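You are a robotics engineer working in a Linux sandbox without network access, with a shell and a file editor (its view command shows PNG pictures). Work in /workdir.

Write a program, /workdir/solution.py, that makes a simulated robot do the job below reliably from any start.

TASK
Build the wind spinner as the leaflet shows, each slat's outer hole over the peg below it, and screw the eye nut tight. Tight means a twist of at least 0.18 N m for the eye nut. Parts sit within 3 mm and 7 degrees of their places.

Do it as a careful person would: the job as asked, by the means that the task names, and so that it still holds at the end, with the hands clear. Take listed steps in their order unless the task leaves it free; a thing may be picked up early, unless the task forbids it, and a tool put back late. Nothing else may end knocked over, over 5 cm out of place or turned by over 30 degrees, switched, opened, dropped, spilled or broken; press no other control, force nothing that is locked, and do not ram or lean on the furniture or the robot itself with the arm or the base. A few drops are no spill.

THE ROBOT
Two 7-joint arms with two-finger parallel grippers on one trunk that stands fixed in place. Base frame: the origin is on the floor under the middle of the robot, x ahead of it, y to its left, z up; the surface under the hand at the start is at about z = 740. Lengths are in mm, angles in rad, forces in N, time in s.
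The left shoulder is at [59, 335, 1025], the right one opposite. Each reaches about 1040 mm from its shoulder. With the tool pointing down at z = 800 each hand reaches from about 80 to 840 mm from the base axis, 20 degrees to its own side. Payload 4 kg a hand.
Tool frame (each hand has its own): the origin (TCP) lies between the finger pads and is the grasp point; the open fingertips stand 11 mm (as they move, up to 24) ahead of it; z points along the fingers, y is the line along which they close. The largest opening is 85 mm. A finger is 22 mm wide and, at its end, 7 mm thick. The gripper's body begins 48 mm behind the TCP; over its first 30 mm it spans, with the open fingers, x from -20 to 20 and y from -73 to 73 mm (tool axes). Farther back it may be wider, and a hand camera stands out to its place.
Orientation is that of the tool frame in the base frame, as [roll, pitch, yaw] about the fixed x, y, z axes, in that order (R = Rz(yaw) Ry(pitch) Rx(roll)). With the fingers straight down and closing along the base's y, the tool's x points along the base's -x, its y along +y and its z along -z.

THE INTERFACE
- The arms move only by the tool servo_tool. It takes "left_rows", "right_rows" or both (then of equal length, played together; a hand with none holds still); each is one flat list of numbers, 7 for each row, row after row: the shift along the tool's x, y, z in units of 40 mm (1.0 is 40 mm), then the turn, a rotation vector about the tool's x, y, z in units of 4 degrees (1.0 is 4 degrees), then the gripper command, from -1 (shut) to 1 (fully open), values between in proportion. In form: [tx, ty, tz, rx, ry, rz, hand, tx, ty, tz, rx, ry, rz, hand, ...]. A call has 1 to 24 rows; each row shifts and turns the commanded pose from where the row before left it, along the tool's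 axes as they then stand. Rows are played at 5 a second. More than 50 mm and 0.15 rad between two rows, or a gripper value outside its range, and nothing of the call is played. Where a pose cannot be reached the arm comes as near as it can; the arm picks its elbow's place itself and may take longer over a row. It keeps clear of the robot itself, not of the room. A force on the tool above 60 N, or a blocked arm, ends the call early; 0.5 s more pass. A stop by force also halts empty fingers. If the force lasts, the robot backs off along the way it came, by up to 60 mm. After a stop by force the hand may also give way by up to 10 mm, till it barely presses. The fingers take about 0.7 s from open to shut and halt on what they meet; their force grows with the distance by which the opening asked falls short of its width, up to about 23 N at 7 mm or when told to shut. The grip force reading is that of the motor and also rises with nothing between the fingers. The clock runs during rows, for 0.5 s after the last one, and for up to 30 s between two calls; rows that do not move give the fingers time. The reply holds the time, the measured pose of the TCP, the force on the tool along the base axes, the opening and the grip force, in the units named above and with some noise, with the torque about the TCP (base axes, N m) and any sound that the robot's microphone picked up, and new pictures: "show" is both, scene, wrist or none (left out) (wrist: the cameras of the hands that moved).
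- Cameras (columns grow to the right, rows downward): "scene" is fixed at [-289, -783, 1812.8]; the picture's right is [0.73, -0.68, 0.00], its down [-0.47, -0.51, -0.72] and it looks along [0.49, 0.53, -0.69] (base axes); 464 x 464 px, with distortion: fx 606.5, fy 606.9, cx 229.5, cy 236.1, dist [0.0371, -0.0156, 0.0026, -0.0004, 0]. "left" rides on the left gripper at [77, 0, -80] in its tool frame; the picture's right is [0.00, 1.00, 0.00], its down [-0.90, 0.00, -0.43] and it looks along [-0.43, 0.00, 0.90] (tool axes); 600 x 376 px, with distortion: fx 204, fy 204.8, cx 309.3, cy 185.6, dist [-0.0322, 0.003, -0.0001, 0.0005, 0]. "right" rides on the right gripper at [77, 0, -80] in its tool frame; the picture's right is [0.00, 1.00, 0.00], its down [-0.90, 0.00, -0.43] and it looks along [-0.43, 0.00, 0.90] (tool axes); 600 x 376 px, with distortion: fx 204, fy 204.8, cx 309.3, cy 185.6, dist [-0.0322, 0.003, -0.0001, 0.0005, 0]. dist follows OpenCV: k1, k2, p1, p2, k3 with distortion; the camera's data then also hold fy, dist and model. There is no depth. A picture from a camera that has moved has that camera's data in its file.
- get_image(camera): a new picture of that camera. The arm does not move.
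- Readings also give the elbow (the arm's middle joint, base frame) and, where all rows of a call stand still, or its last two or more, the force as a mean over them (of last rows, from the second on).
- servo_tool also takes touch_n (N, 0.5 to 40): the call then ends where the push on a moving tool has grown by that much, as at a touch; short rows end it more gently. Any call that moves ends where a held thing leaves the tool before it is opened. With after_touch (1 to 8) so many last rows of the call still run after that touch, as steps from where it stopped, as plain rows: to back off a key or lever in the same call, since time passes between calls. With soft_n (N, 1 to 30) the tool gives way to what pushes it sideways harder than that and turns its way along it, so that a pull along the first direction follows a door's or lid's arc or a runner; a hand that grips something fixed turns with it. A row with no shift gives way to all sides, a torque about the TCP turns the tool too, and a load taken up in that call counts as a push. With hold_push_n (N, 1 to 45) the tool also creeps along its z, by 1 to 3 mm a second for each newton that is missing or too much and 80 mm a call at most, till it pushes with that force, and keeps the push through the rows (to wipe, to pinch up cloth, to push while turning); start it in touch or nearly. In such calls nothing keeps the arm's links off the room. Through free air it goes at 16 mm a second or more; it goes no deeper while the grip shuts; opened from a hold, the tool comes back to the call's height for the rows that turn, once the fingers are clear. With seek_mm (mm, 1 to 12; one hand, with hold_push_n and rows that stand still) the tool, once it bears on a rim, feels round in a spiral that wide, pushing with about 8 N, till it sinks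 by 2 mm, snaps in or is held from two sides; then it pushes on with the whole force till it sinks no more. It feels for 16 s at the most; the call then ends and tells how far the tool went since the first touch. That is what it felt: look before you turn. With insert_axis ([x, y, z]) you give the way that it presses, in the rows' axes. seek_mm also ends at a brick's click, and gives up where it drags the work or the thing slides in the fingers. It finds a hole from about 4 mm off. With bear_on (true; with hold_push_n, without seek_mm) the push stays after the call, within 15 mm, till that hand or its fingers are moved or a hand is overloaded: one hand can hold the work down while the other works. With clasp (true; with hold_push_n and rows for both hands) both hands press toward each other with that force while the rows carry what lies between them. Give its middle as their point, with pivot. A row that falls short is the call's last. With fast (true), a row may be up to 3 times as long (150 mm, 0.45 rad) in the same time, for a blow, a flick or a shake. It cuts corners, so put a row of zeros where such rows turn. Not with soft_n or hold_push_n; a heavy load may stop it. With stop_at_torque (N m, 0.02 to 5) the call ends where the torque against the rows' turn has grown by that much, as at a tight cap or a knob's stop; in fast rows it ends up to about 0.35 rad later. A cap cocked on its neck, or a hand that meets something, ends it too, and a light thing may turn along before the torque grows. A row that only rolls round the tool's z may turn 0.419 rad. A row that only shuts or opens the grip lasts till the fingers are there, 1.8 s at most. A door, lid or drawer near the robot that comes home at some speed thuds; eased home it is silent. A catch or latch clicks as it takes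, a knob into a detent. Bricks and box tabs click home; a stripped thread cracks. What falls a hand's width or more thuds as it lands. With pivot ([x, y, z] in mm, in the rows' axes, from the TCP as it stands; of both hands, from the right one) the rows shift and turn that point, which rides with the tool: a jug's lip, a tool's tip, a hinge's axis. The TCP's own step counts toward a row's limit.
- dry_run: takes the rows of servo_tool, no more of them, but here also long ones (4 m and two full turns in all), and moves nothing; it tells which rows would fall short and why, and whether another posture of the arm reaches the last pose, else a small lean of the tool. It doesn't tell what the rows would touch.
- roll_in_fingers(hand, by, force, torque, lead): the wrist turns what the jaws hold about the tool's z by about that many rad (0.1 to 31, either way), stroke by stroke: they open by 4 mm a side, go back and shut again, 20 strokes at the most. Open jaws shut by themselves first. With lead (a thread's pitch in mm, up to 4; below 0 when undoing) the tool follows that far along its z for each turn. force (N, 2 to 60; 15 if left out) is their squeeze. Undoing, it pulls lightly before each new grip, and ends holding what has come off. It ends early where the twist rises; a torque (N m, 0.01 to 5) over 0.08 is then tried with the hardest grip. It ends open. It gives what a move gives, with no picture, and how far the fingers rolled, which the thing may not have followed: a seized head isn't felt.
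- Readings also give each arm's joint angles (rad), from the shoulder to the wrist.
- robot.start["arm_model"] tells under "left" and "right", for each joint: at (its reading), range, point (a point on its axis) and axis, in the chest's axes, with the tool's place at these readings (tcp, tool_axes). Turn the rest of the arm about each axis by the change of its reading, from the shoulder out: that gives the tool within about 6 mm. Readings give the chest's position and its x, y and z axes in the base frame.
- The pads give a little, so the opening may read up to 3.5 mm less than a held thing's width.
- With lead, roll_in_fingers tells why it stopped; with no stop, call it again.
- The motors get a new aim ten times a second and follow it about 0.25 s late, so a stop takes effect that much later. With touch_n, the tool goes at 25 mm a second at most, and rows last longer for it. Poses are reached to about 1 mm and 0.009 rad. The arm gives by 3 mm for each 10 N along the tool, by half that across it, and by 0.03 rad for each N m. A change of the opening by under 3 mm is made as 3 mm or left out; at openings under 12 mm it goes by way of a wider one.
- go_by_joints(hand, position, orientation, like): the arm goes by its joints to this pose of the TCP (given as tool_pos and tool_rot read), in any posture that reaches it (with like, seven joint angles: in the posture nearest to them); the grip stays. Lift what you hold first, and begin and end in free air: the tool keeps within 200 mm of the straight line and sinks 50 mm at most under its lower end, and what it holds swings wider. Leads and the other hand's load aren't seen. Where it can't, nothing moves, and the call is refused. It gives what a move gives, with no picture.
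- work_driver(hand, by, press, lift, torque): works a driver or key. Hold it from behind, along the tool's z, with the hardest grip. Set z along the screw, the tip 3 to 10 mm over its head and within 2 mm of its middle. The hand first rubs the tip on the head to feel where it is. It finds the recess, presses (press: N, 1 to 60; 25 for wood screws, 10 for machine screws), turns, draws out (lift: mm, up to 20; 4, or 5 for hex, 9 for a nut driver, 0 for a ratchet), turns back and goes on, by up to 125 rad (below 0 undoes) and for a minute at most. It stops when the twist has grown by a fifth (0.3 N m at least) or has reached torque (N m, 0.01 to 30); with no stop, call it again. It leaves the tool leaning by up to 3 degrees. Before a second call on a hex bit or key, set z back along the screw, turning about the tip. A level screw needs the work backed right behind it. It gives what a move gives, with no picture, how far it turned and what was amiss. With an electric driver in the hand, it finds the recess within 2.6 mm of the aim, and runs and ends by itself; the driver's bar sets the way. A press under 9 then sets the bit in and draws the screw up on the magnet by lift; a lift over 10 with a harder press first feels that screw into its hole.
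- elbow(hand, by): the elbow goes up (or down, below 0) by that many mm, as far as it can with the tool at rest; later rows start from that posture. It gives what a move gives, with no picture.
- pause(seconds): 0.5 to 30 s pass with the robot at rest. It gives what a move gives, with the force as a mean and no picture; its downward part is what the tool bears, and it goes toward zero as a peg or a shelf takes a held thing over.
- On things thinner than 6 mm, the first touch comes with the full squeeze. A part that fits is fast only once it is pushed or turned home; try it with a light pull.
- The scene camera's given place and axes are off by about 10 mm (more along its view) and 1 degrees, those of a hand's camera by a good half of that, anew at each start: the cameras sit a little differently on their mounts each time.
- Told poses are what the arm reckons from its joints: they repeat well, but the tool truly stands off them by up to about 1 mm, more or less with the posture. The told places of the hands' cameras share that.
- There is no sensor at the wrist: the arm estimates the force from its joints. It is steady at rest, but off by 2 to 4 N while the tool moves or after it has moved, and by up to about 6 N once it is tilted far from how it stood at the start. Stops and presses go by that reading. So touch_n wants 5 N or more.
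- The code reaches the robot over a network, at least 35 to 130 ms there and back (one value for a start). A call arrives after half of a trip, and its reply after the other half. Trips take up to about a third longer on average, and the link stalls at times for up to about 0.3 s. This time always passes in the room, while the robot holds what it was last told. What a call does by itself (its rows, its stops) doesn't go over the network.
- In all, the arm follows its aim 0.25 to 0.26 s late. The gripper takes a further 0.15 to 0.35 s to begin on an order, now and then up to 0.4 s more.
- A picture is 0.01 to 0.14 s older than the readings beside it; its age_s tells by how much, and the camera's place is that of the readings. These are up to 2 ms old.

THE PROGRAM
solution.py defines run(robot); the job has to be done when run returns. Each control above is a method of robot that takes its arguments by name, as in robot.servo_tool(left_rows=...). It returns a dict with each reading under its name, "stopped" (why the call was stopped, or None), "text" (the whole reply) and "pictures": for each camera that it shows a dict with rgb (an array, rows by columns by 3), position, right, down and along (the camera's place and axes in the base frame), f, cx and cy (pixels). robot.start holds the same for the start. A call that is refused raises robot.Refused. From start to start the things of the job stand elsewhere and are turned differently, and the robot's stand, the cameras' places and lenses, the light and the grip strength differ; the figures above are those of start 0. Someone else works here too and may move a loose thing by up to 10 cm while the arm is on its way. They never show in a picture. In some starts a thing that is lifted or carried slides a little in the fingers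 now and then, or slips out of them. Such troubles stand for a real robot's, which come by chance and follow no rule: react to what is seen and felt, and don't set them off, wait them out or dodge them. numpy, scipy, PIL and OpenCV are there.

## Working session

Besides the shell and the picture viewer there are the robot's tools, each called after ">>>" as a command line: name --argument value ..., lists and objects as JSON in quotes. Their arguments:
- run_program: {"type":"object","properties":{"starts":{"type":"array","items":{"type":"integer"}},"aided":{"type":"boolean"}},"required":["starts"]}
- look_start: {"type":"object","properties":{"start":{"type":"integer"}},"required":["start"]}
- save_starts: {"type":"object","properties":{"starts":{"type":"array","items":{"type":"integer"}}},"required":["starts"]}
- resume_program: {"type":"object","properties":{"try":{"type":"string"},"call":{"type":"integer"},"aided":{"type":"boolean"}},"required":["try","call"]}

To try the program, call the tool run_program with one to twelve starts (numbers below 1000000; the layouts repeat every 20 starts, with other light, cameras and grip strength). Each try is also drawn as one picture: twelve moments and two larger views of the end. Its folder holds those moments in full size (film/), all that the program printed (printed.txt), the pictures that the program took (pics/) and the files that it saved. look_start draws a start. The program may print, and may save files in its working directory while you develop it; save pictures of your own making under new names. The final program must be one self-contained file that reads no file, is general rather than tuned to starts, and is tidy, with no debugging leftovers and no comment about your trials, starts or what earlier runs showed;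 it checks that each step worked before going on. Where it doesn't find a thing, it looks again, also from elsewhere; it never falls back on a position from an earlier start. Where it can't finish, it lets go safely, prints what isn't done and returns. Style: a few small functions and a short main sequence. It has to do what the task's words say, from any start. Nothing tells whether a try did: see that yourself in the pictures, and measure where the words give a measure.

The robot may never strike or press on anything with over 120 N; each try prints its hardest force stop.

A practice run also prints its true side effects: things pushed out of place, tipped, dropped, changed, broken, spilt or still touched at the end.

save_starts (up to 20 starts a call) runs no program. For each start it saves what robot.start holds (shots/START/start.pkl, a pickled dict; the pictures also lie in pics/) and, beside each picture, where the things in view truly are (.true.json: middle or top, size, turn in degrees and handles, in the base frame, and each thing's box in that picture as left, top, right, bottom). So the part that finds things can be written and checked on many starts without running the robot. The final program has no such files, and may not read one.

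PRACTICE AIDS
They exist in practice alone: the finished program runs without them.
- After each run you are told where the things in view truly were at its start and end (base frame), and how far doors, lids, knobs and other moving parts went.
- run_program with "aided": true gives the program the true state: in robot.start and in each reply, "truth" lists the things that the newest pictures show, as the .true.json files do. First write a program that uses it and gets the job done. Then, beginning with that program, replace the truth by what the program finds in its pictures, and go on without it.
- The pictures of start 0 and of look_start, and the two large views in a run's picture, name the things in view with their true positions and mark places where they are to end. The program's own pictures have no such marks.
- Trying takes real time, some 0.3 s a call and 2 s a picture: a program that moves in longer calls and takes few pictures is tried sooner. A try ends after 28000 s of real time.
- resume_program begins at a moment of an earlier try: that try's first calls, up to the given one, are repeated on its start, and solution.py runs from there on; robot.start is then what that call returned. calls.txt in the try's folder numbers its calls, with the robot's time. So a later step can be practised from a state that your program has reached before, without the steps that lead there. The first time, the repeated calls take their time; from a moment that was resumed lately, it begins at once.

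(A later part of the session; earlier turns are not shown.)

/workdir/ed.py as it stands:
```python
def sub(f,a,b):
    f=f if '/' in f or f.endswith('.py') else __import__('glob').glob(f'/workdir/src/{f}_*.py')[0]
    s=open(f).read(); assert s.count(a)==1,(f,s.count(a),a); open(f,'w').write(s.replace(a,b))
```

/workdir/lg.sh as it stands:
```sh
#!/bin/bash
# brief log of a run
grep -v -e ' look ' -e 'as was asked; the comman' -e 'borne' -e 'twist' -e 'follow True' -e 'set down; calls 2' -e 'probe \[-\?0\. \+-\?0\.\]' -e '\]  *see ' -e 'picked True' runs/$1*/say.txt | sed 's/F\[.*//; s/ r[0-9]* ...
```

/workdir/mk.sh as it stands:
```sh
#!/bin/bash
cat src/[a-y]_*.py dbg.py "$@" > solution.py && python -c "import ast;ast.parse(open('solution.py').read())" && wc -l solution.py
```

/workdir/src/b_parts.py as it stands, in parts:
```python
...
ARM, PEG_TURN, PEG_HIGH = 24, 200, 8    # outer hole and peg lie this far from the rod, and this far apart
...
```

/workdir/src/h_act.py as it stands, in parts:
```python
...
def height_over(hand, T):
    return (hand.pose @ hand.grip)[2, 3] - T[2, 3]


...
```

```bash
cd /workdir && grep -B14 -A8 "does not sink" runs/034_start79/say.txt | cut -c1-200; grep -H "set down" runs/03*/say.txt | awk '{for(i=1;i<=NF;i++) if($i=="height" && $(i+1)>1.7) print}' | cut -c1-130; grep -H "set down; calls [45]" runs/03*/say.txt | cut -c1-130
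```

```text
[179 490s r589] REFUSED go_by_joints it found no way there; nothing moved
[184 502s r604]    look 45 inhand [-0.09  0.26 -0.2  -0.5  -0.4  -0.05] ag 0.9
[186 504s r608]    look 46 inhand [-0.3   0.   -0.22  0.08 -0.06 -0.02] ag 0.92
[186 504s r608]    follow True rod moved [ 0.01 -1.42] rod-top [-0.3   0.95] turn 0.2
[188 507s r613]    on rod; probe [0. 0.] r p[369.8 101.3 952.8] F[ 0.4  1.6 -1.5] M[-0.5  -0.1   0.07] op28.1 gf30.5 
[191 514s r635]    set down; calls 3 height -0.5 r p[370.1 101.4 856.1] F[ 2.5  3.  -2.8] M[-0.59  0.21 -0.31] op28.1 gf30.6 
[195 518s r643]    see red [ 0.36  0.2  -0.68 -0.15 -0.11  0.26] 1.0
[196 520s r643] == step 5 red
[196 520s r646]   pick red [442.5  399.36 754.29] h-96.4 t0.0 left lean 25 w28 op44 r9.9
[206 548s r672]   picked True hover fix [ 1.18 -0.06  0.44 -0.06 -0.03 -0.25] l p[447.1 440.  989.8] F[ 1.7  0.4 -1.4] M[-0.22  0.14 -0.33] op28.1 gf31.2 
[210 554s r681]    look 49 inhand [ 0.71 -0.86  0.52 -0.06 -0.16  0.07] ag 0.92
[212 556s r684]    look 50 inhand [ 0.7  -0.09 -0.08 -0.12  0.07 -0.25] ag 0.92
[212 556s r684]    follow True rod moved [0.74 0.97] rod-top [ 0.09 -0.62] turn 0.1
[214 559s r692]    on rod; probe [ 0. -0.] l p[387.6  85.1 953.8] F[-1.8  0.   2.1] M[ 0.01 -0.19 -0.08] op28.1 gf30.3 
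[226 579s r807] Trying again: the part does not sink to its place.
[228 585s r819]   lay down
[237 600s r838]   laid red [435.87 231.78 754.29] h135.0 t0.0
[268 681s r895]    inspect False NOT STACKED
[268 681s r895]    follow True rod moved [0.16 0.09] rod-top [0.3  1.28] turn -1.3
[268 681s r896]    inspect False NOT STACKED
[300 818s r969]    inspect False NOT STACKED
[300 818s r969]    follow True rod moved [-0.66 -0.77] rod-top [-0.55 -0.35] turn 0.1
[300 818s r972]    inspect False NOT STACKED
runs/034_start51/say.txt:[388 945s r1086]    set down; calls 2 height 2.4 l p[397.5 137.4 907.9] F[-0.3  0.5  2.8] M[-0.06 -0.12  
runs/034_start63/say.txt:[77 218s r312]    set down; calls 3 height 2.4 l p[385.2 184.8 817.7] F[-2.  -1.2 -1.9] M[ 0.32 -0.22 -0.
runs/034_start79/say.txt:[136 411s r479]    set down; calls 3 height 2.1 l p[377.3 108.6 831.5] F[-1.   1.1  1.9] M[-0.12 -0.21 -0
runs/034_start79/say.txt:[444 1140s r1505]    set down; calls 3 height 2.5 l p[378.3  92.5 921.7] F[-0.8 -1.5  2.3] M[ 0.23 -0.1  
runs/037_start70/say.txt:[86 301s r354]    set down; calls 2 height 2.0 r p[383.6  27.7 806.5] F[-0.1  1.6  0. ] M[-0.08 -0.11 -0.
runs/037_start96/say.txt:[82 300s r316]    set down; calls 3 height 2.7 r p[464.9 120.6 805.2] F[ 2.8 -0.7 -0.2] M[0.18 0.08 0.19]
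runs/034_start44/say.txt:[362 786s r1171]    set down; calls 4 height -2.7 l p[428.   16.2 930.4] F[0.5 0.5 0.3] M[-0.06  0.02  0.
runs/034_start51/say.txt:[492 1182s r1461]    set down; calls 5 height -1.2 l p[396.  133.8 931.5] F[0.9 4.2 0.9] M[-0.27 -0.12  0
```

```bash
cd /workdir && grep -E "^(21[3-9]|22[0-8]) " runs/034_start79/trace.txt | cut -c1-135; sed -n '/^\[300 818/,/^\[400/p' runs/034_start79/say.txt | cut -c1-150 | head -30; grep -A1 -E "set down; calls . height (2\.|1\.[5-9])" runs/03[47]*/say.txt | cut -c1-130
```

```text
213 557.4 servo l n2  p[388.2  85.2 966. ] r[179.8  25.1 -32.7] F[0.4 2.2 0. ] M[-0.34 -0.06  0.26] op28.1 gf30.6 q[ 0.62  0.63 -0.    
214 559.4 servo l n7 {'touch_n': 10} p[387.6  85.1 953.8] r[179.7  25.  -32.8] F[-1.8  0.   2.1] M[ 0.01 -0.19 -0.08] op28.1 gf30.3 q[ 
215 563.1 servo l n2 {'touch_n': 12} p[388.1  85.6 880. ] r[179.7  25.  -32.8] F[-2.3  1.6  0.6] M[-0.28 -0.35  0.21] op28.1 gf30.8 q[ 
216 565.4 servo l n7 {'touch_n': 12} p[388.1  85.2 872.4] r[179.7  25.1 -32.8] F[-1.9  1.5  2.4] M[-0.13 -0.08  0.07] op28.1 gf30.8 q[ 
217 566.2 servo l n1 {'touch_n': 12} p[388.2  85.8 876.3] r[179.6  24.9 -31.2] F[-3.9  0.2 -1. ] M[ 0.04 -0.27  0.02] op28.1 gf30.2 q[ 
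218 568.2 servo l n6 {'touch_n': 12} p[388.2  85.6 872.2] r[179.9  25.2 -31.1] F[-2.6  0.3  0.4] M[ 0.2  -0.27 -0.05] op28.1 gf31.4 q[ 
219 569.0 servo l n1 {'touch_n': 12} p[388.  85. 876.] r[179.3  24.6 -34.8] F[-3.   0.8 -0.3] M[ 0.11  0.04 -0.08] op28.1 gf31.1 q[ 0.6
220 570.9 servo l n5 {'touch_n': 12} p[388.4  84.7 872.5] r[179.5  24.8 -34.8] F[-2.7  0.3  1.4] M[ 0.02 -0.27 -0.01] op28.1 gf30.6 q[ 
221 571.7 servo l n1 {'touch_n': 12} p[389.1  86.1 876. ] r[179.5  24.9 -28.8] F[-3.3  0.   0.4] M[-0.16 -0.28 -0.02] op28.1 gf31.1 q[ 
222 573.7 servo l n6 {'touch_n': 12} p[389.2  85.9 872.2] r[179.6  24.9 -28.8] F[-2.4  0.2  3.6] M[ 0.   -0.31  0.06] op28.1 gf31.0 q[ 
223 574.7 servo l n2 {'touch_n': 12} p[388.1  84.3 876.4] r[179.5  24.9 -36.9] F[-1.   0.4  0.9] M[-0.08 -0.16 -0.01] op28.1 gf30.7 q[ 
224 576.5 servo l n5 {'touch_n': 12} p[387.9  84.3 872.2] r[179.5  24.9 -36.9] F[-2.3 -1.4  3. ] M[ 0.21 -0.32 -0.16] op28.1 gf30.4 q[ 
225 577.2 servo l n1 {'touch_n': 12} p[388.5  85.7 876.2] r[179.5  24.9 -33.4] F[-1.5 -0.5  0.4] M[ 0.11 -0.05 -0.1 ] op28.1 gf30.7 q[ 
226 579.1 servo l n5 {'touch_n': 12} p[388.5  85.4 872.3] r[179.5  24.9 -33.4] F[-1.  -0.1  2.1] M[-0.18 -0.09 -0.04] op28.1 gf30.5 q[ 
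227 584.4 servo l n3 {'touch_n': 15} p[388.2  85.5 986.8] r[179.5  24.8 -33.3] F[-2.5 -0.9 -2.5] M[ 0.09 -0.21 -0.15] op28.1 gf30.8 q[ 
228 585.4 servo r n2  p[ 379.8 -519.9 1130.7] r[179.9   0.1  60. ] F[ 2.9 -0.7 -1.8] M[-0.12  0.2   0.04] op85.1 gf0.0 q[-0.5   0.13  0
[300 818s r969]    inspect False NOT STACKED
[300 818s r969]    follow True rod moved [-0.66 -0.77] rod-top [-0.55 -0.35] turn 0.1
[300 818s r972]    inspect False NOT STACKED
[300 818s r984] survey 7 of 7 foot [377.59  92.5  754.29] h-134.9 t0.0 ['green [615.52 425.3  739.29] h-89.9 t0.0', 'nut [445.46 -80.34 767.51] h161.1
[300 818s r984] == step 5 red
[300 818s r987]   pick red [435.97 230.97 754.29] h135.2 t0.0 left lean 25 w28 op44 r8.9
[310 866s r1020]   picked True hover fix [ 0.43 -0.49  0.57 -0.04 -0.14 -0.1 ] l p[465.3 201.3 989.5] F[-2.3 -0.6  1.7] M[-0.09 -0.43 -0.13] op28.1 gf
[314 870s r1029]    look 81 inhand [-1.52 -0.6   0.59  0.01  0.09 -0.02] ag 0.94
[316 872s r1032]    look 82 inhand [ 0.47 -0.15 -0.29 -0.07 -0.1  -0.13] ag 0.86
[316 872s r1032]    follow True rod moved [0.6  0.46] rod-top [-0.1   0.06] turn -0.2
[318 876s r1038]    on rod; probe [0. 0.] l p[387.1  85.5 953. ] F[-0.9  1.   0.5] M[-0.28 -0.09  0.1 ] op28.1 gf31.0 
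[321 882s r1058]    set down; calls 3 height 0.7 l p[386.9  85.4 870.1] F[-1.7  0.1  1.3] M[ 0.1  -0.32 -0.12] op28.1 gf30.5 
[325 887s r1066]    see red [ 0.09  0.1   0.59 -0.23 -0.12  0.41] 0.9
[326 888s r1067] == step 6 orange
[326 888s r1069]   pick orange [ 495.79 -200.06  754.29] h89.9 t0.0 right lean 25 w28 op44 r9.2
[336 917s r1098]   picked True hover fix [-0.07 -0.02 -0.02 -0.04  0.08 -0.06] r p[ 495.8 -242.4  990.1] F[1.  0.2 1.4] M[-0.2   0.    0.07] op28.1 gf
[340 929s r1113]    look 85 inhand [ 0.53  0.76 -0.16 -0.45 -0.34 -0.03] ag 0.93
[342 932s r1117]    look 86 inhand [-0.04 -0.08  0.24  0.39  0.06 -0.05] ag 0.92
[342 932s r1117]    follow True rod moved [-0.08 -1.27] rod-top [-0.55  0.5 ] turn 0.1
[344 935s r1123]    on rod; probe [0. 0.] r p[365.7  93.9 953.8] F[-0.3 -0.7 -0.1] M[ 0.03 -0.38  0.27] op28.1 gf31.1 
[347 941s r1149]    set down; calls 3 height -0.3 r p[365.6  93.6 882.5] F[2. 0. 0.] M[ 0.03 -0.03  0.09] op28.1 gf30.6 
[351 945s r1157]    see orange [-0.91 -0.53 -0.24 -0.34  0.35  0.18] 1.0
[352 946s r1157] == step 7 yellow
[352 946s r1160]   pick yellow [ 567.75 -220.33  754.29] h85.1 t0.0 right lean 0 w28 op44 r9.4
[361 971s r1180]   picked True hover fix [ 0.28 -0.18  0.28 -0.03  0.02 -0.04] r p[ 567.6 -222.2  990.2] F[ 2.1  2.2 -0.7] M[-0.38  0.21 -0.06] op28.1
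[363 976s r1187]    look 89 inhand [-1.34 -0.46  0.62  0.37 -0.33  0.03] ag 0.98
[365 978s r1190]    look 90 inhand [-0.42 -0.13  0.21  0.12 -0.11 -0.18] ag 0.96
[365 978s r1191]    follow True rod moved [-0.27 -0.11] rod-top [0.16 0.13] turn -0.1
[367 982s r1201]    on rod; probe [0. 0.] r p[377.7  90.3 949.7] F[ 4.   0.2 -2. ] M[-0.08  0.28 -0.09] op28.1 gf30.8 
[370 987s r1248]    set down; calls 3 height 0.7 r p[378.8  91.  892.8] F[ 2.4 -0.8 -1. ] M[-0.08  0.05  0.09] op28.1 gf30.6 
runs/034_start44/say.txt:[182 418s r591]    set down; calls 3 height 1.6 l p[423.3  27.3 873. ] F[0.9 1.2 2.4] M[ 0.16 -0.16  0.03
runs/034_start44/say.txt-[186 422s r598]    see red [-0.55  0.56 -1.36 -0.63 -0.04  0.23] 0.97
--
runs/034_start51/say.txt:[388 945s r1086]    set down; calls 2 height 2.4 l p[397.5 137.4 907.9] F[-0.3  0.5  2.8] M[-0.06 -0.12  
runs/034_start51/say.txt-[392 950s r1092]    see green [ 0.07 -0.14 -0.81 -0.29  0.15  0.13] 0.93
--
runs/034_start63/say.txt:[77 218s r312]    set down; calls 3 height 2.4 l p[385.2 184.8 817.7] F[-2.  -1.2 -1.9] M[ 0.32 -0.22 -0.
runs/034_start63/say.txt-[81 223s r316]    see green [-0.06  0.41  0.31  0.1  -0.05  0.15] 0.96
--
runs/034_start63/say.txt:[123 304s r404]    set down; calls 3 height 1.6 l p[388.3 180.9 831. ] F[-2.  -1.1 -0.9] M[ 0.38 -0.22 -0
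runs/034_start63/say.txt-[127 309s r409]    see yellow [-1.38  0.25  1.05  0.07  0.25 -0.03] 0.98
--
runs/034_start72/say.txt:[392 984s r1132]    set down; calls 3 height 1.5 r p[485.1 170.3 892.7] F[0.9 2.4 1.7] M[-0.05  0.1   0.2
runs/034_start72/say.txt-[396 988s r1140]    see yellow [-0.28 -0.59  0.92 -0.2  -0.11  0.1 ] 0.99
--
runs/034_start79/say.txt:[136 411s r479]    set down; calls 3 height 2.1 l p[377.3 108.6 831.5] F[-1.   1.1  1.9] M[-0.12 -0.21 -0
runs/034_start79/say.txt-[140 416s r485]    see yellow [-2.07 -0.29  2.71 -0.03  0.22  0.17] 1.0
--
runs/034_start79/say.txt:[444 1140s r1505]    set down; calls 3 height 2.5 l p[378.3  92.5 921.7] F[-0.8 -1.5  2.3] M[ 0.23 -0.1  
runs/034_start79/say.txt-[448 1145s r1515]    see blue [-1.19 -0.51  2.08 -0.06 -0.    0.22] 0.92
--
runs/037_start70/say.txt:[86 301s r354]    set down; calls 2 height 2.0 r p[383.6  27.7 806.5] F[-0.1  1.6  0. ] M[-0.08 -0.11 -0.
runs/037_start70/say.txt-[90 321s r973]    see blue [ 0.51 -0.86  0.88 -0.35  0.62  0.86] 0.98
--
runs/037_start96/say.txt:[82 300s r316]    set down; calls 3 height 2.7 r p[464.9 120.6 805.2] F[ 2.8 -0.7 -0.2] M[0.18 0.08 0.19]
runs/037_start96/say.txt-[86 312s r1002]    see blue [ 0.1  -1.12  0.52 -0.36  0.05  1.97] 0.98
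```

```bash
cd /workdir && python - <<'E'
from ed import sub
sub('h',"if height_over(hand, seat) < 2.8:","if height_over(hand, seat) < PEG_HIGH / 2:")
sub('f',"askew = part.T[2, 3] > seat[2, 3] + 3 or","askew = part.T[2, 3] > seat[2, 3] + PEG_HIGH / 2 or")
E
./mk.sh; awk 'length>120' src/*.py
```

```text
1713 solution.py
```

>>> run_program --starts '[82,85,90,77,78,86,87,116]'

```text
start 82: the program ran to its end; ended at 1450 s after 677 calls; force stops 2, the hardest at 60 N; side effects: none; picture: runs/038_start82/film.png
truly, at the start (base frame, mm): spinner rod middle [430.0, -29.0, 845.0], turned 142.0 degrees; blue slat middle [456.0, 395.0, 747.0], turned -178.0 degrees; green slat middle [361.0, -248.0, 765.0], turned 145.0 degrees; yellow slat middle [426.0, 220.0, 765.0], turned -90.0 degrees; orange slat middle [546.0, -346.0, 765.0], turned -99.0 degrees; red slat middle [614.0, 380.0, 764.0], turned 94.0 degrees; red slat middle [442.0, -292.0, 765.0], turned -90.0 degrees; orange slat middle [354.0, 256.0, 765.0], turned -84.0 degrees; yellow slat middle [606.0, -280.0, 765.0], turned 90.0 degrees; green slat middle [546.0, 210.0, 765.0], turned -90.0 degrees; blue slat middle [486.0, -270.0, 765.0], turned -90.0 degrees; pine bead middle [606.0, 170.0, 764.0], turned -90.0 degrees; eye nut middle [568.0, 62.0, 764.0], turned 10.0 degrees; grey work board middle [486.0, -30.0, 747.0], turned -90.0 degrees; wind spinner leaflet middle [748.0, -30.0, 873.0], turned -90.0 degrees
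truly, at the end (base frame, mm): spinner rod middle [432.0, -29.0, 845.0], turned 144.0 degrees; blue slat middle [432.0, -29.0, 904.0], turned 144.0 degrees; green slat middle [432.0, -29.0, 800.0], turned -16.0 degrees; yellow slat middle [432.0, -29.0, 813.0], turned -176.0 degrees; orange slat middle [432.0, -29.0, 865.0], turned -96.0 degrees; red slat middle [432.0, -29.0, 852.0], turned 64.0 degrees; red slat middle [432.0, -29.0, 839.0], turned -136.0 degrees; orange slat middle [432.0, -29.0, 826.0], turned 24.0 degrees; yellow slat middle [432.0, -29.0, 878.0], turned 104.0 degrees; green slat middle [432.0, -29.0, 891.0], turned -55.0 degrees; blue slat middle [432.0, -29.0, 787.0], turned 144.0 degrees; pine bead middle [432.0, -29.0, 916.0], turned -107.0 degrees; eye nut middle [432.0, -29.0, 947.0], turned -120.0 degrees
Trying again: the fingers did not close on the blue part.
The wind spinner is built and its eye nut is tight.

start 85: the program ran to its end; ended at 1230 s after 551 calls; force stops 0; side effects: none; picture: runs/038_start85/film.png
truly, at the start (base frame, mm): spinner rod middle [516.0, -80.0, 845.0], turned -90.0 degrees; blue slat middle [636.0, 246.0, 765.0], turned -123.0 degrees; green slat middle [378.0, -300.0, 765.0], turned 97.0 degrees; yellow slat middle [561.0, 338.0, 750.0], turned -178.0 degrees; orange slat middle [546.0, -350.0, 765.0], turned -90.0 degrees; red slat middle [426.0, 139.0, 765.0], turned 92.0 degrees; red slat middle [426.0, -340.0, 765.0], turned -90.0 degrees; orange slat middle [366.0, 190.0, 765.0], turned -90.0 degrees; yellow slat middle [606.0, -330.0, 765.0], turned 90.0 degrees; green slat middle [545.0, 203.0, 765.0], turned -111.0 degrees; blue slat middle [486.0, -320.0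, 765.0], turned -90.0 degrees; pine bead middle [606.0, 120.0, 764.0], turned -90.0 degrees; eye nut middle [421.0, -45.0, 764.0], turned -32.0 degrees; grey work board middle [486.0, -80.0, 747.0], turned -90.0 degrees; wind spinner leaflet middle [748.0, -80.0, 873.0], turned -90.0 degrees
truly, at the end (base frame, mm): spinner rod middle [519.0, -79.0, 845.0], turned -92.0 degrees; blue slat middle [519.0, -79.0, 904.0], turned -92.0 degrees; green slat middle [519.0, -79.0, 800.0], turned 108.0 degrees; yellow slat middle [519.0, -79.0, 878.0], turned -132.0 degrees; orange slat middle [519.0, -79.0, 826.0], turned 148.0 degrees; red slat middle [519.0, -79.0, 839.0], turned -12.0 degrees; red slat middle [519.0, -79.0, 852.0], turned -172.0 degrees; orange slat middle [519.0, -79.0, 865.0], turned 28.0 degrees; yellow slat middle [519.0, -79.0, 813.0], turned -52.0 degrees; green slat middle [519.0, -79.0, 891.0], turned 68.0 degrees; blue slat middle [519.0, -79.0, 787.0], turned -92.0 degrees; pine bead middle [519.0, -79.0, 916.0], turned 18.0 degrees; eye nut middle [519.0, -79.0, 947.0], turned 47.0 degrees; scrap tray middle [508.0, 810.0, 752.0], turned -90.0 degrees
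Trying again: the part has moved too far in the fingers.
The wind spinner is built and its eye nut is tight.

start 90: the program ran to its end; ended at 1211 s after 533 calls; force stops 0; side effects: none; picture: runs/038_start90/film.png
truly, at the start (base frame, mm): spinner rod middle [397.0, 34.0, 845.0], turned 28.0 degrees; blue slat middle [613.0, 463.0, 750.0], turned -85.0 degrees; green slat middle [301.0, -283.0, 765.0], turned 74.0 degrees; yellow slat middle [376.0, 320.0, 765.0], turned -90.0 degrees; orange slat middle [496.0, -200.0, 765.0], turned -90.0 degrees; red slat middle [469.0, 474.0, 765.0], turned 153.0 degrees; red slat middle [376.0, -190.0, 765.0], turned -90.0 degrees; orange slat middle [316.0, 340.0, 765.0], turned -90.0 degrees; yellow slat middle [556.0, -180.0, 765.0], turned 90.0 degrees; green slat middle [551.0, 350.0, 765.0], turned -120.0 degrees; blue slat middle [442.0, -210.0, 765.0], turned 104.0 degrees; pine bead middle [556.0, 270.0, 764.0], turned -90.0 degrees; eye nut middle [509.0, -21.0, 764.0], turned 122.0 degrees; grey work board middle [436.0, 70.0, 747.0], turned -90.0 degrees; wind spinner leaflet middle [698.0, 70.0, 873.0], turned -90.0 degrees
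truly, at the end (base frame, mm): blue slat middle [397.0, 24.0, 904.0], turned 0.0 degrees; green slat middle [397.0, 24.0, 800.0], turned -159.0 degrees; yellow slat middle [397.0, 24.0, 878.0], turned -40.0 degrees; orange slat middle [397.0, 24.0, 826.0], turned -119.0 degrees; red slat middle [397.0, 24.0, 852.0], turned -79.0 degrees; red slat middle [397.0, 24.0, 839.0], turned 80.0 degrees; orange slat middle [397.0, 24.0, 865.0], turned 120.0 degrees; yellow slat middle [397.0, 24.0, 813.0], turned 40.0 degrees; green slat middle [397.0, 24.0, 891.0], turned 160.0 degrees; blue slat middle [397.0, 24.0, 787.0], turned 0.0 degrees; pine bead middle [397.0, 24.0, 916.0], turned -71.0 degrees; eye nut middle [397.0, 24.0, 947.0], turned -87.0 degrees
The wind spinner is built and its eye nut is tight.

start 77: the program ran to its end; ended at 1086 s after 503 calls; force stops 1, the hardest at 60 N; side effects: none; picture: runs/038_start77/film.png
truly, at the start (base frame, mm): spinner rod middle [399.0, 0.0, 845.0], turned -122.0 degrees; blue slat middle [513.0, 377.0, 765.0], turned -11.0 degrees; green slat middle [309.0, -277.0, 765.0], turned 90.0 degrees; yellow slat middle [367.0, 233.0, 765.0], turned -90.0 degrees; orange slat middle [489.0, -286.0, 765.0], turned -90.0 degrees; red slat middle [427.0, 243.0, 765.0], turned 90.0 degrees; red slat middle [369.0, -277.0, 765.0], turned -90.0 degrees; orange slat middle [294.0, 268.0, 765.0], turned -107.0 degrees; yellow slat middle [549.0, -266.0, 765.0], turned 90.0 degrees; green slat middle [564.0, 270.0, 765.0], turned 8.0 degrees; blue slat middle [429.0, -257.0, 765.0], turned -90.0 degrees; pine bead middle [547.0, 184.0, 764.0], turned -90.0 degrees; eye nut middle [295.0, -169.0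, 764.0], turned 71.0 degrees; wind spinner leaflet middle [698.0, -30.0, 873.0], turned -90.0 degrees; grey work board middle [428.0, -17.0, 747.0], turned -90.0 degrees
truly, at the end (base frame, mm): spinner rod middle [404.0, 0.0, 845.0], turned -133.0 degrees; blue slat middle [404.0, 0.0, 904.0], turned -135.0 degrees; green slat middle [404.0, -1.0, 800.0], turned 66.0 degrees; yellow slat middle [404.0, 0.0, 813.0], turned -94.0 degrees; orange slat middle [404.0, 0.0, 865.0], turned -14.0 degrees; red slat middle [404.0, 0.0, 839.0], turned -54.0 degrees; red slat middle [404.0, 0.0, 852.0], turned 145.0 degrees; orange slat middle [404.0, 0.0, 826.0], turned 106.0 degrees; yellow slat middle [404.0, 0.0, 878.0], turned -174.0 degrees; green slat middle [404.0, -1.0, 891.0], turned 25.0 degrees; blue slat middle [404.0, 0.0, 787.0], turned -134.0 degrees; pine bead middle [404.0, -1.0, 916.0], turned 156.0 degrees; eye nut middle [404.0, 0.0, 947.0], turned 177.0 degrees
The wind spinner is built and its eye nut is tight.

start 78: the program ran to its end; ended at 1346 s after 602 calls; force stops 0; side effects: none; picture: runs/038_start78/film.png
truly, at the start (base frame, mm): spinner rod middle [416.0, -29.0, 845.0], turned 52.0 degrees; blue slat middle [551.0, 294.0, 765.0], turned -168.0 degrees; green slat middle [322.0, -390.0, 765.0], turned -80.0 degrees; yellow slat middle [376.0, 170.0, 765.0], turned -90.0 degrees; orange slat middle [496.0, -350.0, 765.0], turned -90.0 degrees; red slat middle [432.0, 268.0, 765.0], turned -87.0 degrees; red slat middle [376.0, -340.0, 765.0], turned -90.0 degrees; orange slat middle [316.0, 190.0, 765.0], turned -90.0 degrees; yellow slat middle [556.0, -330.0, 765.0], turned 90.0 degrees;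 green slat middle [535.0, 189.0, 765.0], turned 20.0 degrees; blue slat middle [442.0, -360.0, 765.0], turned 72.0 degrees; pine bead middle [556.0, 120.0, 764.0], turned -90.0 degrees; eye nut middle [327.0, -226.0, 764.0], turned -101.0 degrees; grey work board middle [436.0, -80.0, 747.0], turned -90.0 degrees; wind spinner leaflet middle [698.0, -80.0, 873.0], turned -90.0 degrees
truly, at the end (base frame, mm): spinner rod middle [418.0, -26.0, 845.0], turned 49.0 degrees; blue slat middle [418.0, -26.0, 904.0], turned 51.0 degrees; green slat middle [418.0, -26.0, 891.0], turned -149.0 degrees; yellow slat middle [418.0, -26.0, 813.0], turned 91.0 degrees; orange slat middle [418.0, -26.0, 865.0], turned 171.0 degrees; red slat middle [418.0, -26.0, 839.0], turned 132.0 degrees; red slat middle [418.0, -26.0, 852.0], turned -28.0 degrees; orange slat middle [418.0, -26.0, 826.0], turned -69.0 degrees; yellow slat middle [418.0, -26.0, 878.0], turned 11.0 degrees; green slat middle [418.0, -26.0, 800.0], turned -109.0 degrees; blue slat middle [418.0, -26.0, 787.0], turned 50.0 degrees; pine bead middle [418.0, -26.0, 916.0], turned -66.0 degrees; eye nut middle [418.0, -26.0, 947.0], turned -177.0 degrees; scrap tray middle [458.0, 810.0, 752.0], turned -90.0 degrees
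Trying again: the fingers did not close on the orange part.
The wind spinner is built and its eye nut is tight.

start 86: the program ran to its end; ended at 1342 s after 592 calls; force stops 0; side effects: none; picture: runs/038_start86/film.png
truly, at the start (base frame, mm): spinner rod middle [434.0, -115.0, 845.0], turned -33.0 degrees; blue slat middle [572.0, 349.0, 750.0], turned -9.0 degrees; green slat middle [351.0, -361.0, 765.0], turned -93.0 degrees; yellow slat middle [426.0, 170.0, 765.0], turned -90.0 degrees; orange slat middle [546.0, -350.0, 765.0], turned -90.0 degrees; red slat middle [486.0, 180.0, 765.0], turned 90.0 degrees; red slat middle [414.0, -302.0, 765.0], turned 83.0 degrees; orange slat middle [376.0, 219.0, 765.0], turned -91.0 degrees; yellow slat middle [606.0, -330.0, 765.0], turned 90.0 degrees; green slat middle [652.0, 293.0, 764.0], turned 175.0 degrees; blue slat middle [495.0, -344.0, 765.0], turned -79.0 degrees; pine bead middle [606.0, 120.0, 764.0], turned -90.0 degrees; eye nut middle [409.0, -21.0, 764.0], turned 149.0 degrees; grey work board middle [486.0, -80.0, 747.0], turned -90.0 degrees; wind spinner leaflet middle [748.0, -80.0, 873.0], turned -90.0 degrees
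truly, at the end (base frame, mm): spinner rod middle [436.0, -112.0, 845.0], turned -40.0 degrees; blue slat middle [436.0, -112.0, 904.0], turned -39.0 degrees; green slat middle [436.0, -113.0, 800.0], turned 160.0 degrees; yellow slat middle [436.0, -112.0, 878.0], turned -80.0 degrees; orange slat middle [436.0, -113.0, 826.0], turned -159.0 degrees; red slat middle [436.0, -112.0, 852.0], turned -120.0 degrees; red slat middle [436.0, -113.0, 839.0], turned 40.0 degrees; orange slat middle [437.0, -112.0, 865.0], turned 80.0 degrees; yellow slat middle [437.0, -113.0, 813.0], turned 0.0 degrees; green slat middle [436.0, -112.0, 891.0], turned 120.0 degrees; blue slat middle [436.0, -112.0, 787.0], turned -40.0 degrees; pine bead middle [436.0, -112.0, 916.0], turned 71.0 degrees; eye nut middle [436.0, -112.0, 947.0], turned 140.0 degrees; scrap tray middle [508.0, 810.0, 752.0], turned -90.0 degrees
Trying again: the fingers do not get round the orange part.
Trying again: the part has moved too far in the fingers.
The wind spinner is built and its eye nut is tight.

start 87: the program ran to its end; ended at 1121 s after 360 calls; force stops 0; side effects: none; picture: runs/038_start87/film.png
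truly, at the start (base frame, mm): spinner rod middle [377.0, 29.0, 845.0], turned -10.0 degrees; blue slat middle [501.0, 311.0, 765.0], turned -46.0 degrees; green slat middle [316.0, -240.0, 765.0], turned 90.0 degrees; yellow slat middle [376.0, 270.0, 765.0], turned -90.0 degrees; orange slat middle [496.0, -250.0, 765.0], turned -90.0 degrees; red slat middle [436.0, 280.0, 765.0], turned 90.0 degrees; red slat middle [376.0, -240.0, 765.0], turned -90.0 degrees; orange slat middle [316.0, 313.0, 765.0], turned -76.0 degrees; yellow slat middle [542.0, -278.0, 765.0], turned 89.0 degrees; green slat middle [471.0, 411.0, 765.0], turned -5.0 degrees; blue slat middle [436.0, -220.0, 765.0], turned -90.0 degrees; pine bead middle [556.0, 220.0, 764.0], turned -90.0 degrees; eye nut middle [441.0, -103.0, 764.0], turned 34.0 degrees; grey work board middle [436.0, 20.0, 747.0], turned -90.0 degrees; wind spinner leaflet middle [698.0, 20.0, 873.0], turned -90.0 degrees
truly, at the end (base frame, mm): spinner rod middle [376.0, 29.0, 845.0], turned -10.0 degrees; blue slat middle [501.0, 311.0, 765.0], turned -46.0 degrees; green slat middle [377.0, 29.0, 800.0], turned -170.0 degrees; yellow slat middle [376.0, 270.0, 765.0], turned -90.0 degrees; orange slat middle [376.0, 29.0, 826.0], turned -131.0 degrees; red slat middle [376.0, 29.0, 839.0], turned 69.0 degrees; red slat middle [376.0, 29.0, 852.0], turned -91.0 degrees; orange slat middle [316.0, 313.0, 765.0], turned -76.0 degrees; yellow slat middle [376.0, 29.0, 813.0], turned 29.0 degrees; green slat middle [471.0, 411.0, 765.0], turned -5.0 degrees; blue slat middle [376.0, 29.0, 787.0], turned -11.0 degrees; pine bead middle [556.0, 220.0, 764.0], turned -90.0 degrees; eye nut middle [441.0, -103.0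, 764.0], turned 34.0 degrees
Trying again: the orange part has not been seen yet.
Stopped: the spinner or the orange part is nowhere to be seen. Not done: orange, yellow, green, blue, bead, nut.

start 116: the program ran to its end; ended at 2948 s after 1091 calls; force stops 0; side effects: none; picture: runs/038_start116/film.png
truly, at the start (base frame, mm): spinner rod middle [476.0, 130.0, 845.0], turned 43.0 degrees; blue slat middle [658.0, 405.0, 762.0], turned -179.0 degrees; green slat middle [372.0, -176.0, 765.0], turned 84.0 degrees; yellow slat middle [634.0, 497.0, 757.0], turned 146.0 degrees; orange slat middle [546.0, -200.0, 765.0], turned -90.0 degrees; red slat middle [505.0, 338.0, 765.0], turned -109.0 degrees; red slat middle [426.0, -190.0, 765.0], turned -90.0 degrees; orange slat middle [366.0, 340.0, 765.0], turned -90.0 degrees; yellow slat middle [606.0, -180.0, 765.0], turned 90.0 degrees; green slat middle [642.0, 324.0, 765.0], turned -5.0 degrees; blue slat middle [486.0, -170.0, 765.0], turned -90.0 degrees; pine bead middle [606.0, 270.0, 764.0], turned -90.0 degrees; eye nut middle [535.0, 21.0, 764.0], turned -53.0 degrees; grey work board middle [486.0, 70.0, 747.0], turned -90.0 degrees; wind spinner leaflet middle [748.0, 70.0, 873.0], turned -90.0 degrees
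truly, at the end (base frame, mm): spinner rod middle [481.0, 125.0, 845.0], turned 36.0 degrees; blue slat middle [481.0, 126.0, 904.0], turned 35.0 degrees; green slat middle [481.0, 126.0, 891.0], turned -165.0 degrees; yellow slat middle [481.0, 126.0, 878.0], turned -5.0 degrees; orange slat middle [481.0, 125.0, 826.0], turned -85.0 degrees; red slat middle [481.0, 125.0, 839.0], turned 115.0 degrees; red slat middle [481.0, 125.0, 852.0], turned -45.0 degrees; orange slat middle [481.0, 125.0, 865.0], turned 155.0 degrees; yellow slat middle [481.0, 125.0, 813.0], turned 75.0 degrees; green slat middle [481.0, 125.0, 800.0], turned -125.0 degrees; blue slat middle [481.0, 126.0, 787.0], turned 35.0 degrees; pine bead middle [480.0, 126.0, 916.0], turned -81.0 degrees; eye nut middle [481.0, 125.0, 947.0], turned 95.0 degrees
Trying again: the orange part has not been seen yet.
Trying again: the part is not on the rod.
Trying again: the part is not on the rod.
Trying again: the bead part is not where it was.
Trying again: the bead part is not where it was.
Trying again: the bead part is not where it was.
Trying again: the bead part is not where it was.
Trying again: no hand can get at the bead part.
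Trying again: the bead part is not where it was.
Trying again: the bead part is not where it was.
The wind spinner is built and its eye nut is tight.
```

```bash
cd /workdir && ./lg.sh 038_start87 260; ./lg.sh 038_start116 260
```

```text
[61 237s]    inspect False NOT STACKED
[91 344s]    inspect False NOT STACKED
[91 344s] survey 10 of 12 foot [377.97  29.62 754.06] h169.6 t0.0 ['nut [429.77 -85.83 768.56] h32.4 t110.7']
[91 344s] == step 0 blue
[91 344s]   pick blue [ 436.61 -219.52  754.06] h89.9 t0.0 right lean 35 w28 op44 r9.4
[108 406s]    on rod; probe [ 0. -0.] r p[360.7  32.2 952.3] 
[111 414s]    set down; calls 3 height 0.7 r p[360.1  32.2 803.8] 
[116 420s] == step 1 green
[116 420s]   pick green [ 316.72 -239.81  754.06] h-90.0 t0.0 right lean 35 w28 op44 r9.3
[140 463s] == step 2 yellow
[140 463s]   pick yellow [ 542.77 -277.46  754.06] h-91.0 t0.0 right lean 0 w28 op44 r8.3
[150 484s]   lay down
[158 497s]   laid yellow [ 436.55 -258.83  754.05] h-90.0 t0.0
[158 497s] == step 2 yellow
[158 497s]   pick yellow [ 436.55 -258.83  754.05] h-90.0 t0.0 right lean 35 w28 op44 r9.4
[180 547s]    set down; calls 3 height 0.5 r p[363.   21.2 829.7] 
[185 554s] == step 3 orange
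[185 554s]   pick orange [ 496.68 -249.49  754.06] h90.1 t0.0 right lean 35 w28 op44 r8.8
[198 581s] REFUSED go_by_joints it found no way there; nothing moved
[207 601s]    on rod; probe [ 0. -0.] r p[366.4  17.5 952.6] 
[210 608s]    set down; calls 3 height 1.3 r p[366.5  17.5 843.6] 
[215 614s] == step 4 red
[215 614s]   pick red [436.5  280.44 754.06] h-90.0 t0.0 left lean 25 w28 op44 r9.6
[235 660s]    set down; calls 3 height 0.5 l p[380.8  41.4 856.5] 
[240 666s] == step 5 red
[240 666s]   pick red [ 376.61 -239.59  754.06] h90.1 t0.0 right lean 25 w28 op44 r9.4
[261 718s]    set down; calls 3 height 0.0 r p[375.9  17.6 868.8] 
[266 724s] == step 6 orange
[266 724s] Trying again: the orange part has not been seen yet.
[298 812s]    inspect False NOT STACKED
[329 966s]    inspect False NOT STACKED
[359 1079s]    inspect False NOT STACKED
[359 1079s] Stopped: the spinner or the orange part is nowhere to be seen. Not done: orange, yellow, green, blue, bead, nut.
[62 245s]    inspect False NOT STACKED
[92 353s]    inspect False NOT STACKED
[92 353s] survey 11 of 12 foot [476.7  129.77 754.17] h-139.1 t0.0 ['yellow [631.1  491.26 747.44] h-33.6 t34.9', 'blue [654.89 405.03 751.29] h1.1 t17.9', 'nut [552.34  32.99 767.85] h-51.6 t104.7']
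[92 353s] == step 0 blue
[92 353s]   pick blue [ 486.62 -169.78  754.17] h90.0 t0.0 right lean 35 w28 op44 r9.2
[112 427s]    set down; calls 3 height 0.5 r p[463.3 119.1 804.4] 
[117 433s] == step 1 green
[117 433s]   pick green [642.19 323.88 754.17] h175.4 t0.0 left lean 35 w28 op44 r9.6
[139 487s]    set down; calls 3 height 0.7 l p[482.1 144.1 817.6] 
[144 493s] == step 2 yellow
[144 493s]   pick yellow [ 606.61 -179.74  754.17] h-89.9 t0.0 right lean 35 w28 op44 r9.0
[162 536s]    on rod; probe [ 0. -0.] r p[473.5 113.7 953.2] 
[165 544s]    set down; calls 3 height 0.0 r p[473.  113.7 830.1] 
[170 550s] == step 3 orange
[170 550s]   pick orange [ 546.47 -199.77  754.17] h90.2 t0.0 right lean 35 w28 op44 r9.1
[190 585s]    set down; calls 3 height -0.1 r p[479.  113.9 843. ] 
[195 591s] == step 4 red
[195 591s]   pick nut [552.34  32.99 767.85] h-51.6 t104.7 left lean 130 w23.5 op39.5 r4.1
[205 624s]   hand over
[215 644s]   handed over r p[ 473.2 -130.4 1037.6] 
[217 649s]   lay down
[227 668s]   laid nut [ 487.   -212.37  754.18] h88.3 t0.0
[227 668s] == step 4 red
[227 668s]   pick red [505.37 337.81 754.17] h71.3 t0.0 left lean 25 w28 op44 r9.7
[248 710s]    set down; calls 3 height -0.4 l p[481.2 120.4 856.4] 
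[253 716s] == step 5 red
[253 716s]   pick red [ 426.75 -189.88  754.17] h90.0 t0.0 right lean 25 w28 op44 r9.0
[269 745s]    on rod; probe [ 0. -0.] r p[465.5 137.5 952.3] 
[272 751s]    set down; calls 3 height -0.5 r p[465.5 138.  868.4] 
[277 757s] == step 6 orange
[277 757s] Trying again: the orange part has not been seen yet.
[309 839s]    inspect False NOT STACKED
[340 993s]    inspect False NOT STACKED
[370 1106s]    inspect False NOT STACKED
[370 1106s] survey 6 of 6 foot [478.41 129.44 754.17] h-136.7 t0.0 ['yellow [630.92 491.16 747.6 ] h-33.4 t34.7', 'blue [655.14 405.04 751.22] h0.8 t17.7']
[370 1106s] == step 6 orange
[370 1106s]   pick orange [366.49 339.64 754.17] h90.1 t0.0 left lean 25 w28 op44 r9.5
[391 1174s]    set down; calls 3 height -0.2 l p[464.  133.3 882. ] 
[395 1178s]    inspect False NOT STACKED
[396 1179s] Trying again: the part is not on the rod.
[459 1393s]    inspect False NOT STACKED
[459 1393s] survey 5 of 5 foot [478.61 129.07 754.17] h-136.9 t0.0 ['yellow [631.12 491.25 747.23] h-33.5 t34.6', 'blue [655.45 405.03 750.8 ] h0.6 t17.7']
[459 1393s] == step 7 yellow
[459 1393s]   examine yellow [631.12 491.25 747.23] h-33.5 t34.6
[464 1438s]   examined yellow [631.57 491.9  747.21] h-33.6 t34.8
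[464 1438s]   pick yellow [631.57 491.9  747.21] h-33.6 t34.8 left lean 12 w28 op44 r8.1
[479 1468s]   lay down
[487 1484s]   laid yellow [447.48 269.7  754.17] h-134.9 t0.0
[487 1484s] == step 7 yellow
[487 1484s]   pick yellow [447.48 269.7  754.17] h-134.9 t0.0 left lean 25 w28 op44 r9.5
[507 1520s]    set down; calls 3 height -0.2 l p[487.2 130.3 894.9] 
[512 1526s] == step 8 green
[512 1526s]   pick green [ 372.74 -175.99  754.17] h-96.2 t0.0 right lean 0 w28 op44 r9.3
[531 1573s]    set down; calls 3 height -0.8 r p[477.4 131.4 905.3] 
[536 1579s] == step 9 blue
[536 1579s]   pick blue [655.45 405.03 750.8 ] h0.6 t17.7 left lean 25 w28 op44 r10.2
[555 1624s]    on rod; probe [ 0. -0.] l p[482.7 137.8 953.1] 
[558 1628s]    set down; calls 3 height -0.7 l p[483.  137.5 920.8] 
[563 1633s] == step 10 bead
[563 1633s]   pick bead [606.31 269.77 754.17] h0.0 t0.0 left lean 0 w30 op46 r10.0
[578 1665s]    on rod; probe [ 0. -0.] l p[474.9 130.8 951.3] 
[581 1669s]    set down; calls 3 height -1.2 l p[476.  130.7 932. ] 
[585 1673s]    inspect False NOT STACKED
[586 1674s] Trying again: the part is not on the rod.
[618 1753s]    inspect False NOT STACKED
[618 1753s]    inspect False NOT STACKED
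[618 1753s] survey 2 of 2 foot [479.25 127.92 754.17] h-136.9 t0.0 ['bead [308.64  17.4  763.68] h90.7 t89.3']
[618 1753s] == step 10 bead
[618 1753s]   pick bead [308.64  17.4  763.68] h90.7 t89.3 left lean 90 w30 op46 r6.0
[622 1790s] Trying again: the bead part is not where it was.
[656 1877s]    inspect False NOT STACKED
[656 1877s]    inspect False NOT STACKED
[656 1877s] survey 2 of 2 foot [479.2  127.84 754.17] h-136.9 t0.0 ['bead [308.64  47.   763.04] h90.1 t91.8']
[656 1877s] == step 10 bead
[656 1877s]   pick bead [308.64  47.   763.04] h90.1 t91.8 left lean 90 w30 op46 r6.1
[660 1908s] Trying again: the bead part is not where it was.
[694 1989s]    inspect False NOT STACKED
[694 1989s]    inspect False NOT STACKED
[694 1989s] survey 2 of 2 foot [479.18 127.86 754.17] h-136.9 t0.0 ['bead [308.72  18.21 763.63] h92.3 t90.7']
[694 1989s] == step 10 bead
[694 1989s]   pick bead [308.72  18.21 763.63] h92.3 t90.7 right lean 90 w30 op46 r6.0
[697 2006s] Trying again: the bead part is not where it was.
[730 2092s]    inspect False NOT STACKED
[730 2092s]    inspect False NOT STACKED
[730 2092s] survey 2 of 2 foot [479.24 127.93 754.17] h-136.9 t0.0 ['bead [309.08  16.6  765.78] h92.7 t91.7']
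[730 2092s] == step 10 bead
[730 2092s]   pick bead [309.08  16.6  765.78] h92.7 t91.7 right lean 90 w30 op46 r6.0
[733 2121s] Trying again: the bead part is not where it was.
[766 2204s]    inspect False NOT STACKED
[766 2204s]    inspect False NOT STACKED
[766 2204s] survey 2 of 2 foot [479.15 127.91 754.17] h-136.9 t0.0 ['bead [299.7    8.6  748.34] h88.6 t108.6']
[766 2204s] == step 10 bead
[766 2204s] Trying again: no hand can get at the bead part.
[798 2303s]    inspect False NOT STACKED
[798 2303s]    inspect False NOT STACKED
[798 2303s] survey 2 of 2 foot [479.16 127.9  754.17] h-136.9 t0.0 ['bead [308.77  13.97 763.89] h88.9 t90.2']
[798 2303s] == step 10 bead
[798 2303s]   pick bead [308.77  13.97 763.89] h88.9 t90.2 left lean 90 w30 op46 r5.7
[802 2337s] Trying again: the bead part is not where it was.
[836 2424s]    inspect False NOT STACKED
[836 2424s]    inspect False NOT STACKED
[836 2424s] survey 2 of 2 foot [479.2  127.88 754.17] h-136.9 t0.0 ['bead [308.61  16.2  763.72] h92.0 t89.8']
[836 2424s] == step 10 bead
[836 2424s]   pick bead [308.61  16.2  763.72] h92.0 t89.8 left lean 90 w30 op46 r5.7
[840 2456s] Trying again: the bead part is not where it was.
[874 2537s] survey 1 of 1 foot [480.28 127.23 754.17] h-136.9 t0.0 []
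[874 2537s] == step 11 nut
[874 2537s]   pick nut [ 487.05 -212.45  754.17] h-89.4 t0.0 right lean 0 w6.4 op22.4 r9.4
[901 2593s]    inspect True NOT STACKED
[902 2598s] == step 11 nut
[907 2612s]   screw from 3.2 left
[921 2644s]   stopped: servo_tool stopped in row 10 (left hand): the torque grew by the amount asked; the commanded pose is now the measured one
[932 2659s]   stopped: servo_tool stopped in row 17 (left hand): the torque grew by the amount asked; the commanded pose is now the measured one
[955 2716s]   stopped: servo_tool stopped in row 8 (left hand): the torque grew by the amount asked; the commanded pose is now the measured one
[972 2746s]   stopped: servo_tool stopped in row 21 (left hand): the torque grew by the amount asked; the commanded pose is now the measured one
[990 2778s]   stopped: servo_tool stopped in row 10 (left hand): the torque grew by the amount asked; the commanded pose is now the measured one
[1013 2824s]   stopped: servo_tool stopped in row 9 (left hand): the torque grew by the amount asked; the commanded pose is now the measured one
[1037 2874s]   stopped: servo_tool stopped in row 7 (left hand): the torque grew by the amount asked; the commanded pose is now the measured one
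[1048 2889s]   stopped: servo_tool stopped in row 10 (left hand): the torque grew by the amount asked; the commanded pose is now the measured one
[1053 2897s]   stopped: servo_tool stopped in row 6 (left hand): the torque grew by the amount asked; the commanded pose is now the measured one
[1071 2918s]   stopped: servo_tool stopped in row 8 (left hand): the torque grew by the amount asked; the commanded pose is now the measured one
[1082 2932s]   stopped: servo_tool stopped in row 6 (left hand): the torque grew by the amount asked; the commanded pose is now the measured one
[1087 2940s]   stopped: servo_tool stopped in row 6 (left hand): the torque grew by the amount asked; the commanded pose is now the measured one
[1089 2944s]   screwed; height 0 rss 516
[1090 2945s] The wind spinner is built and its eye nut is tight.
```

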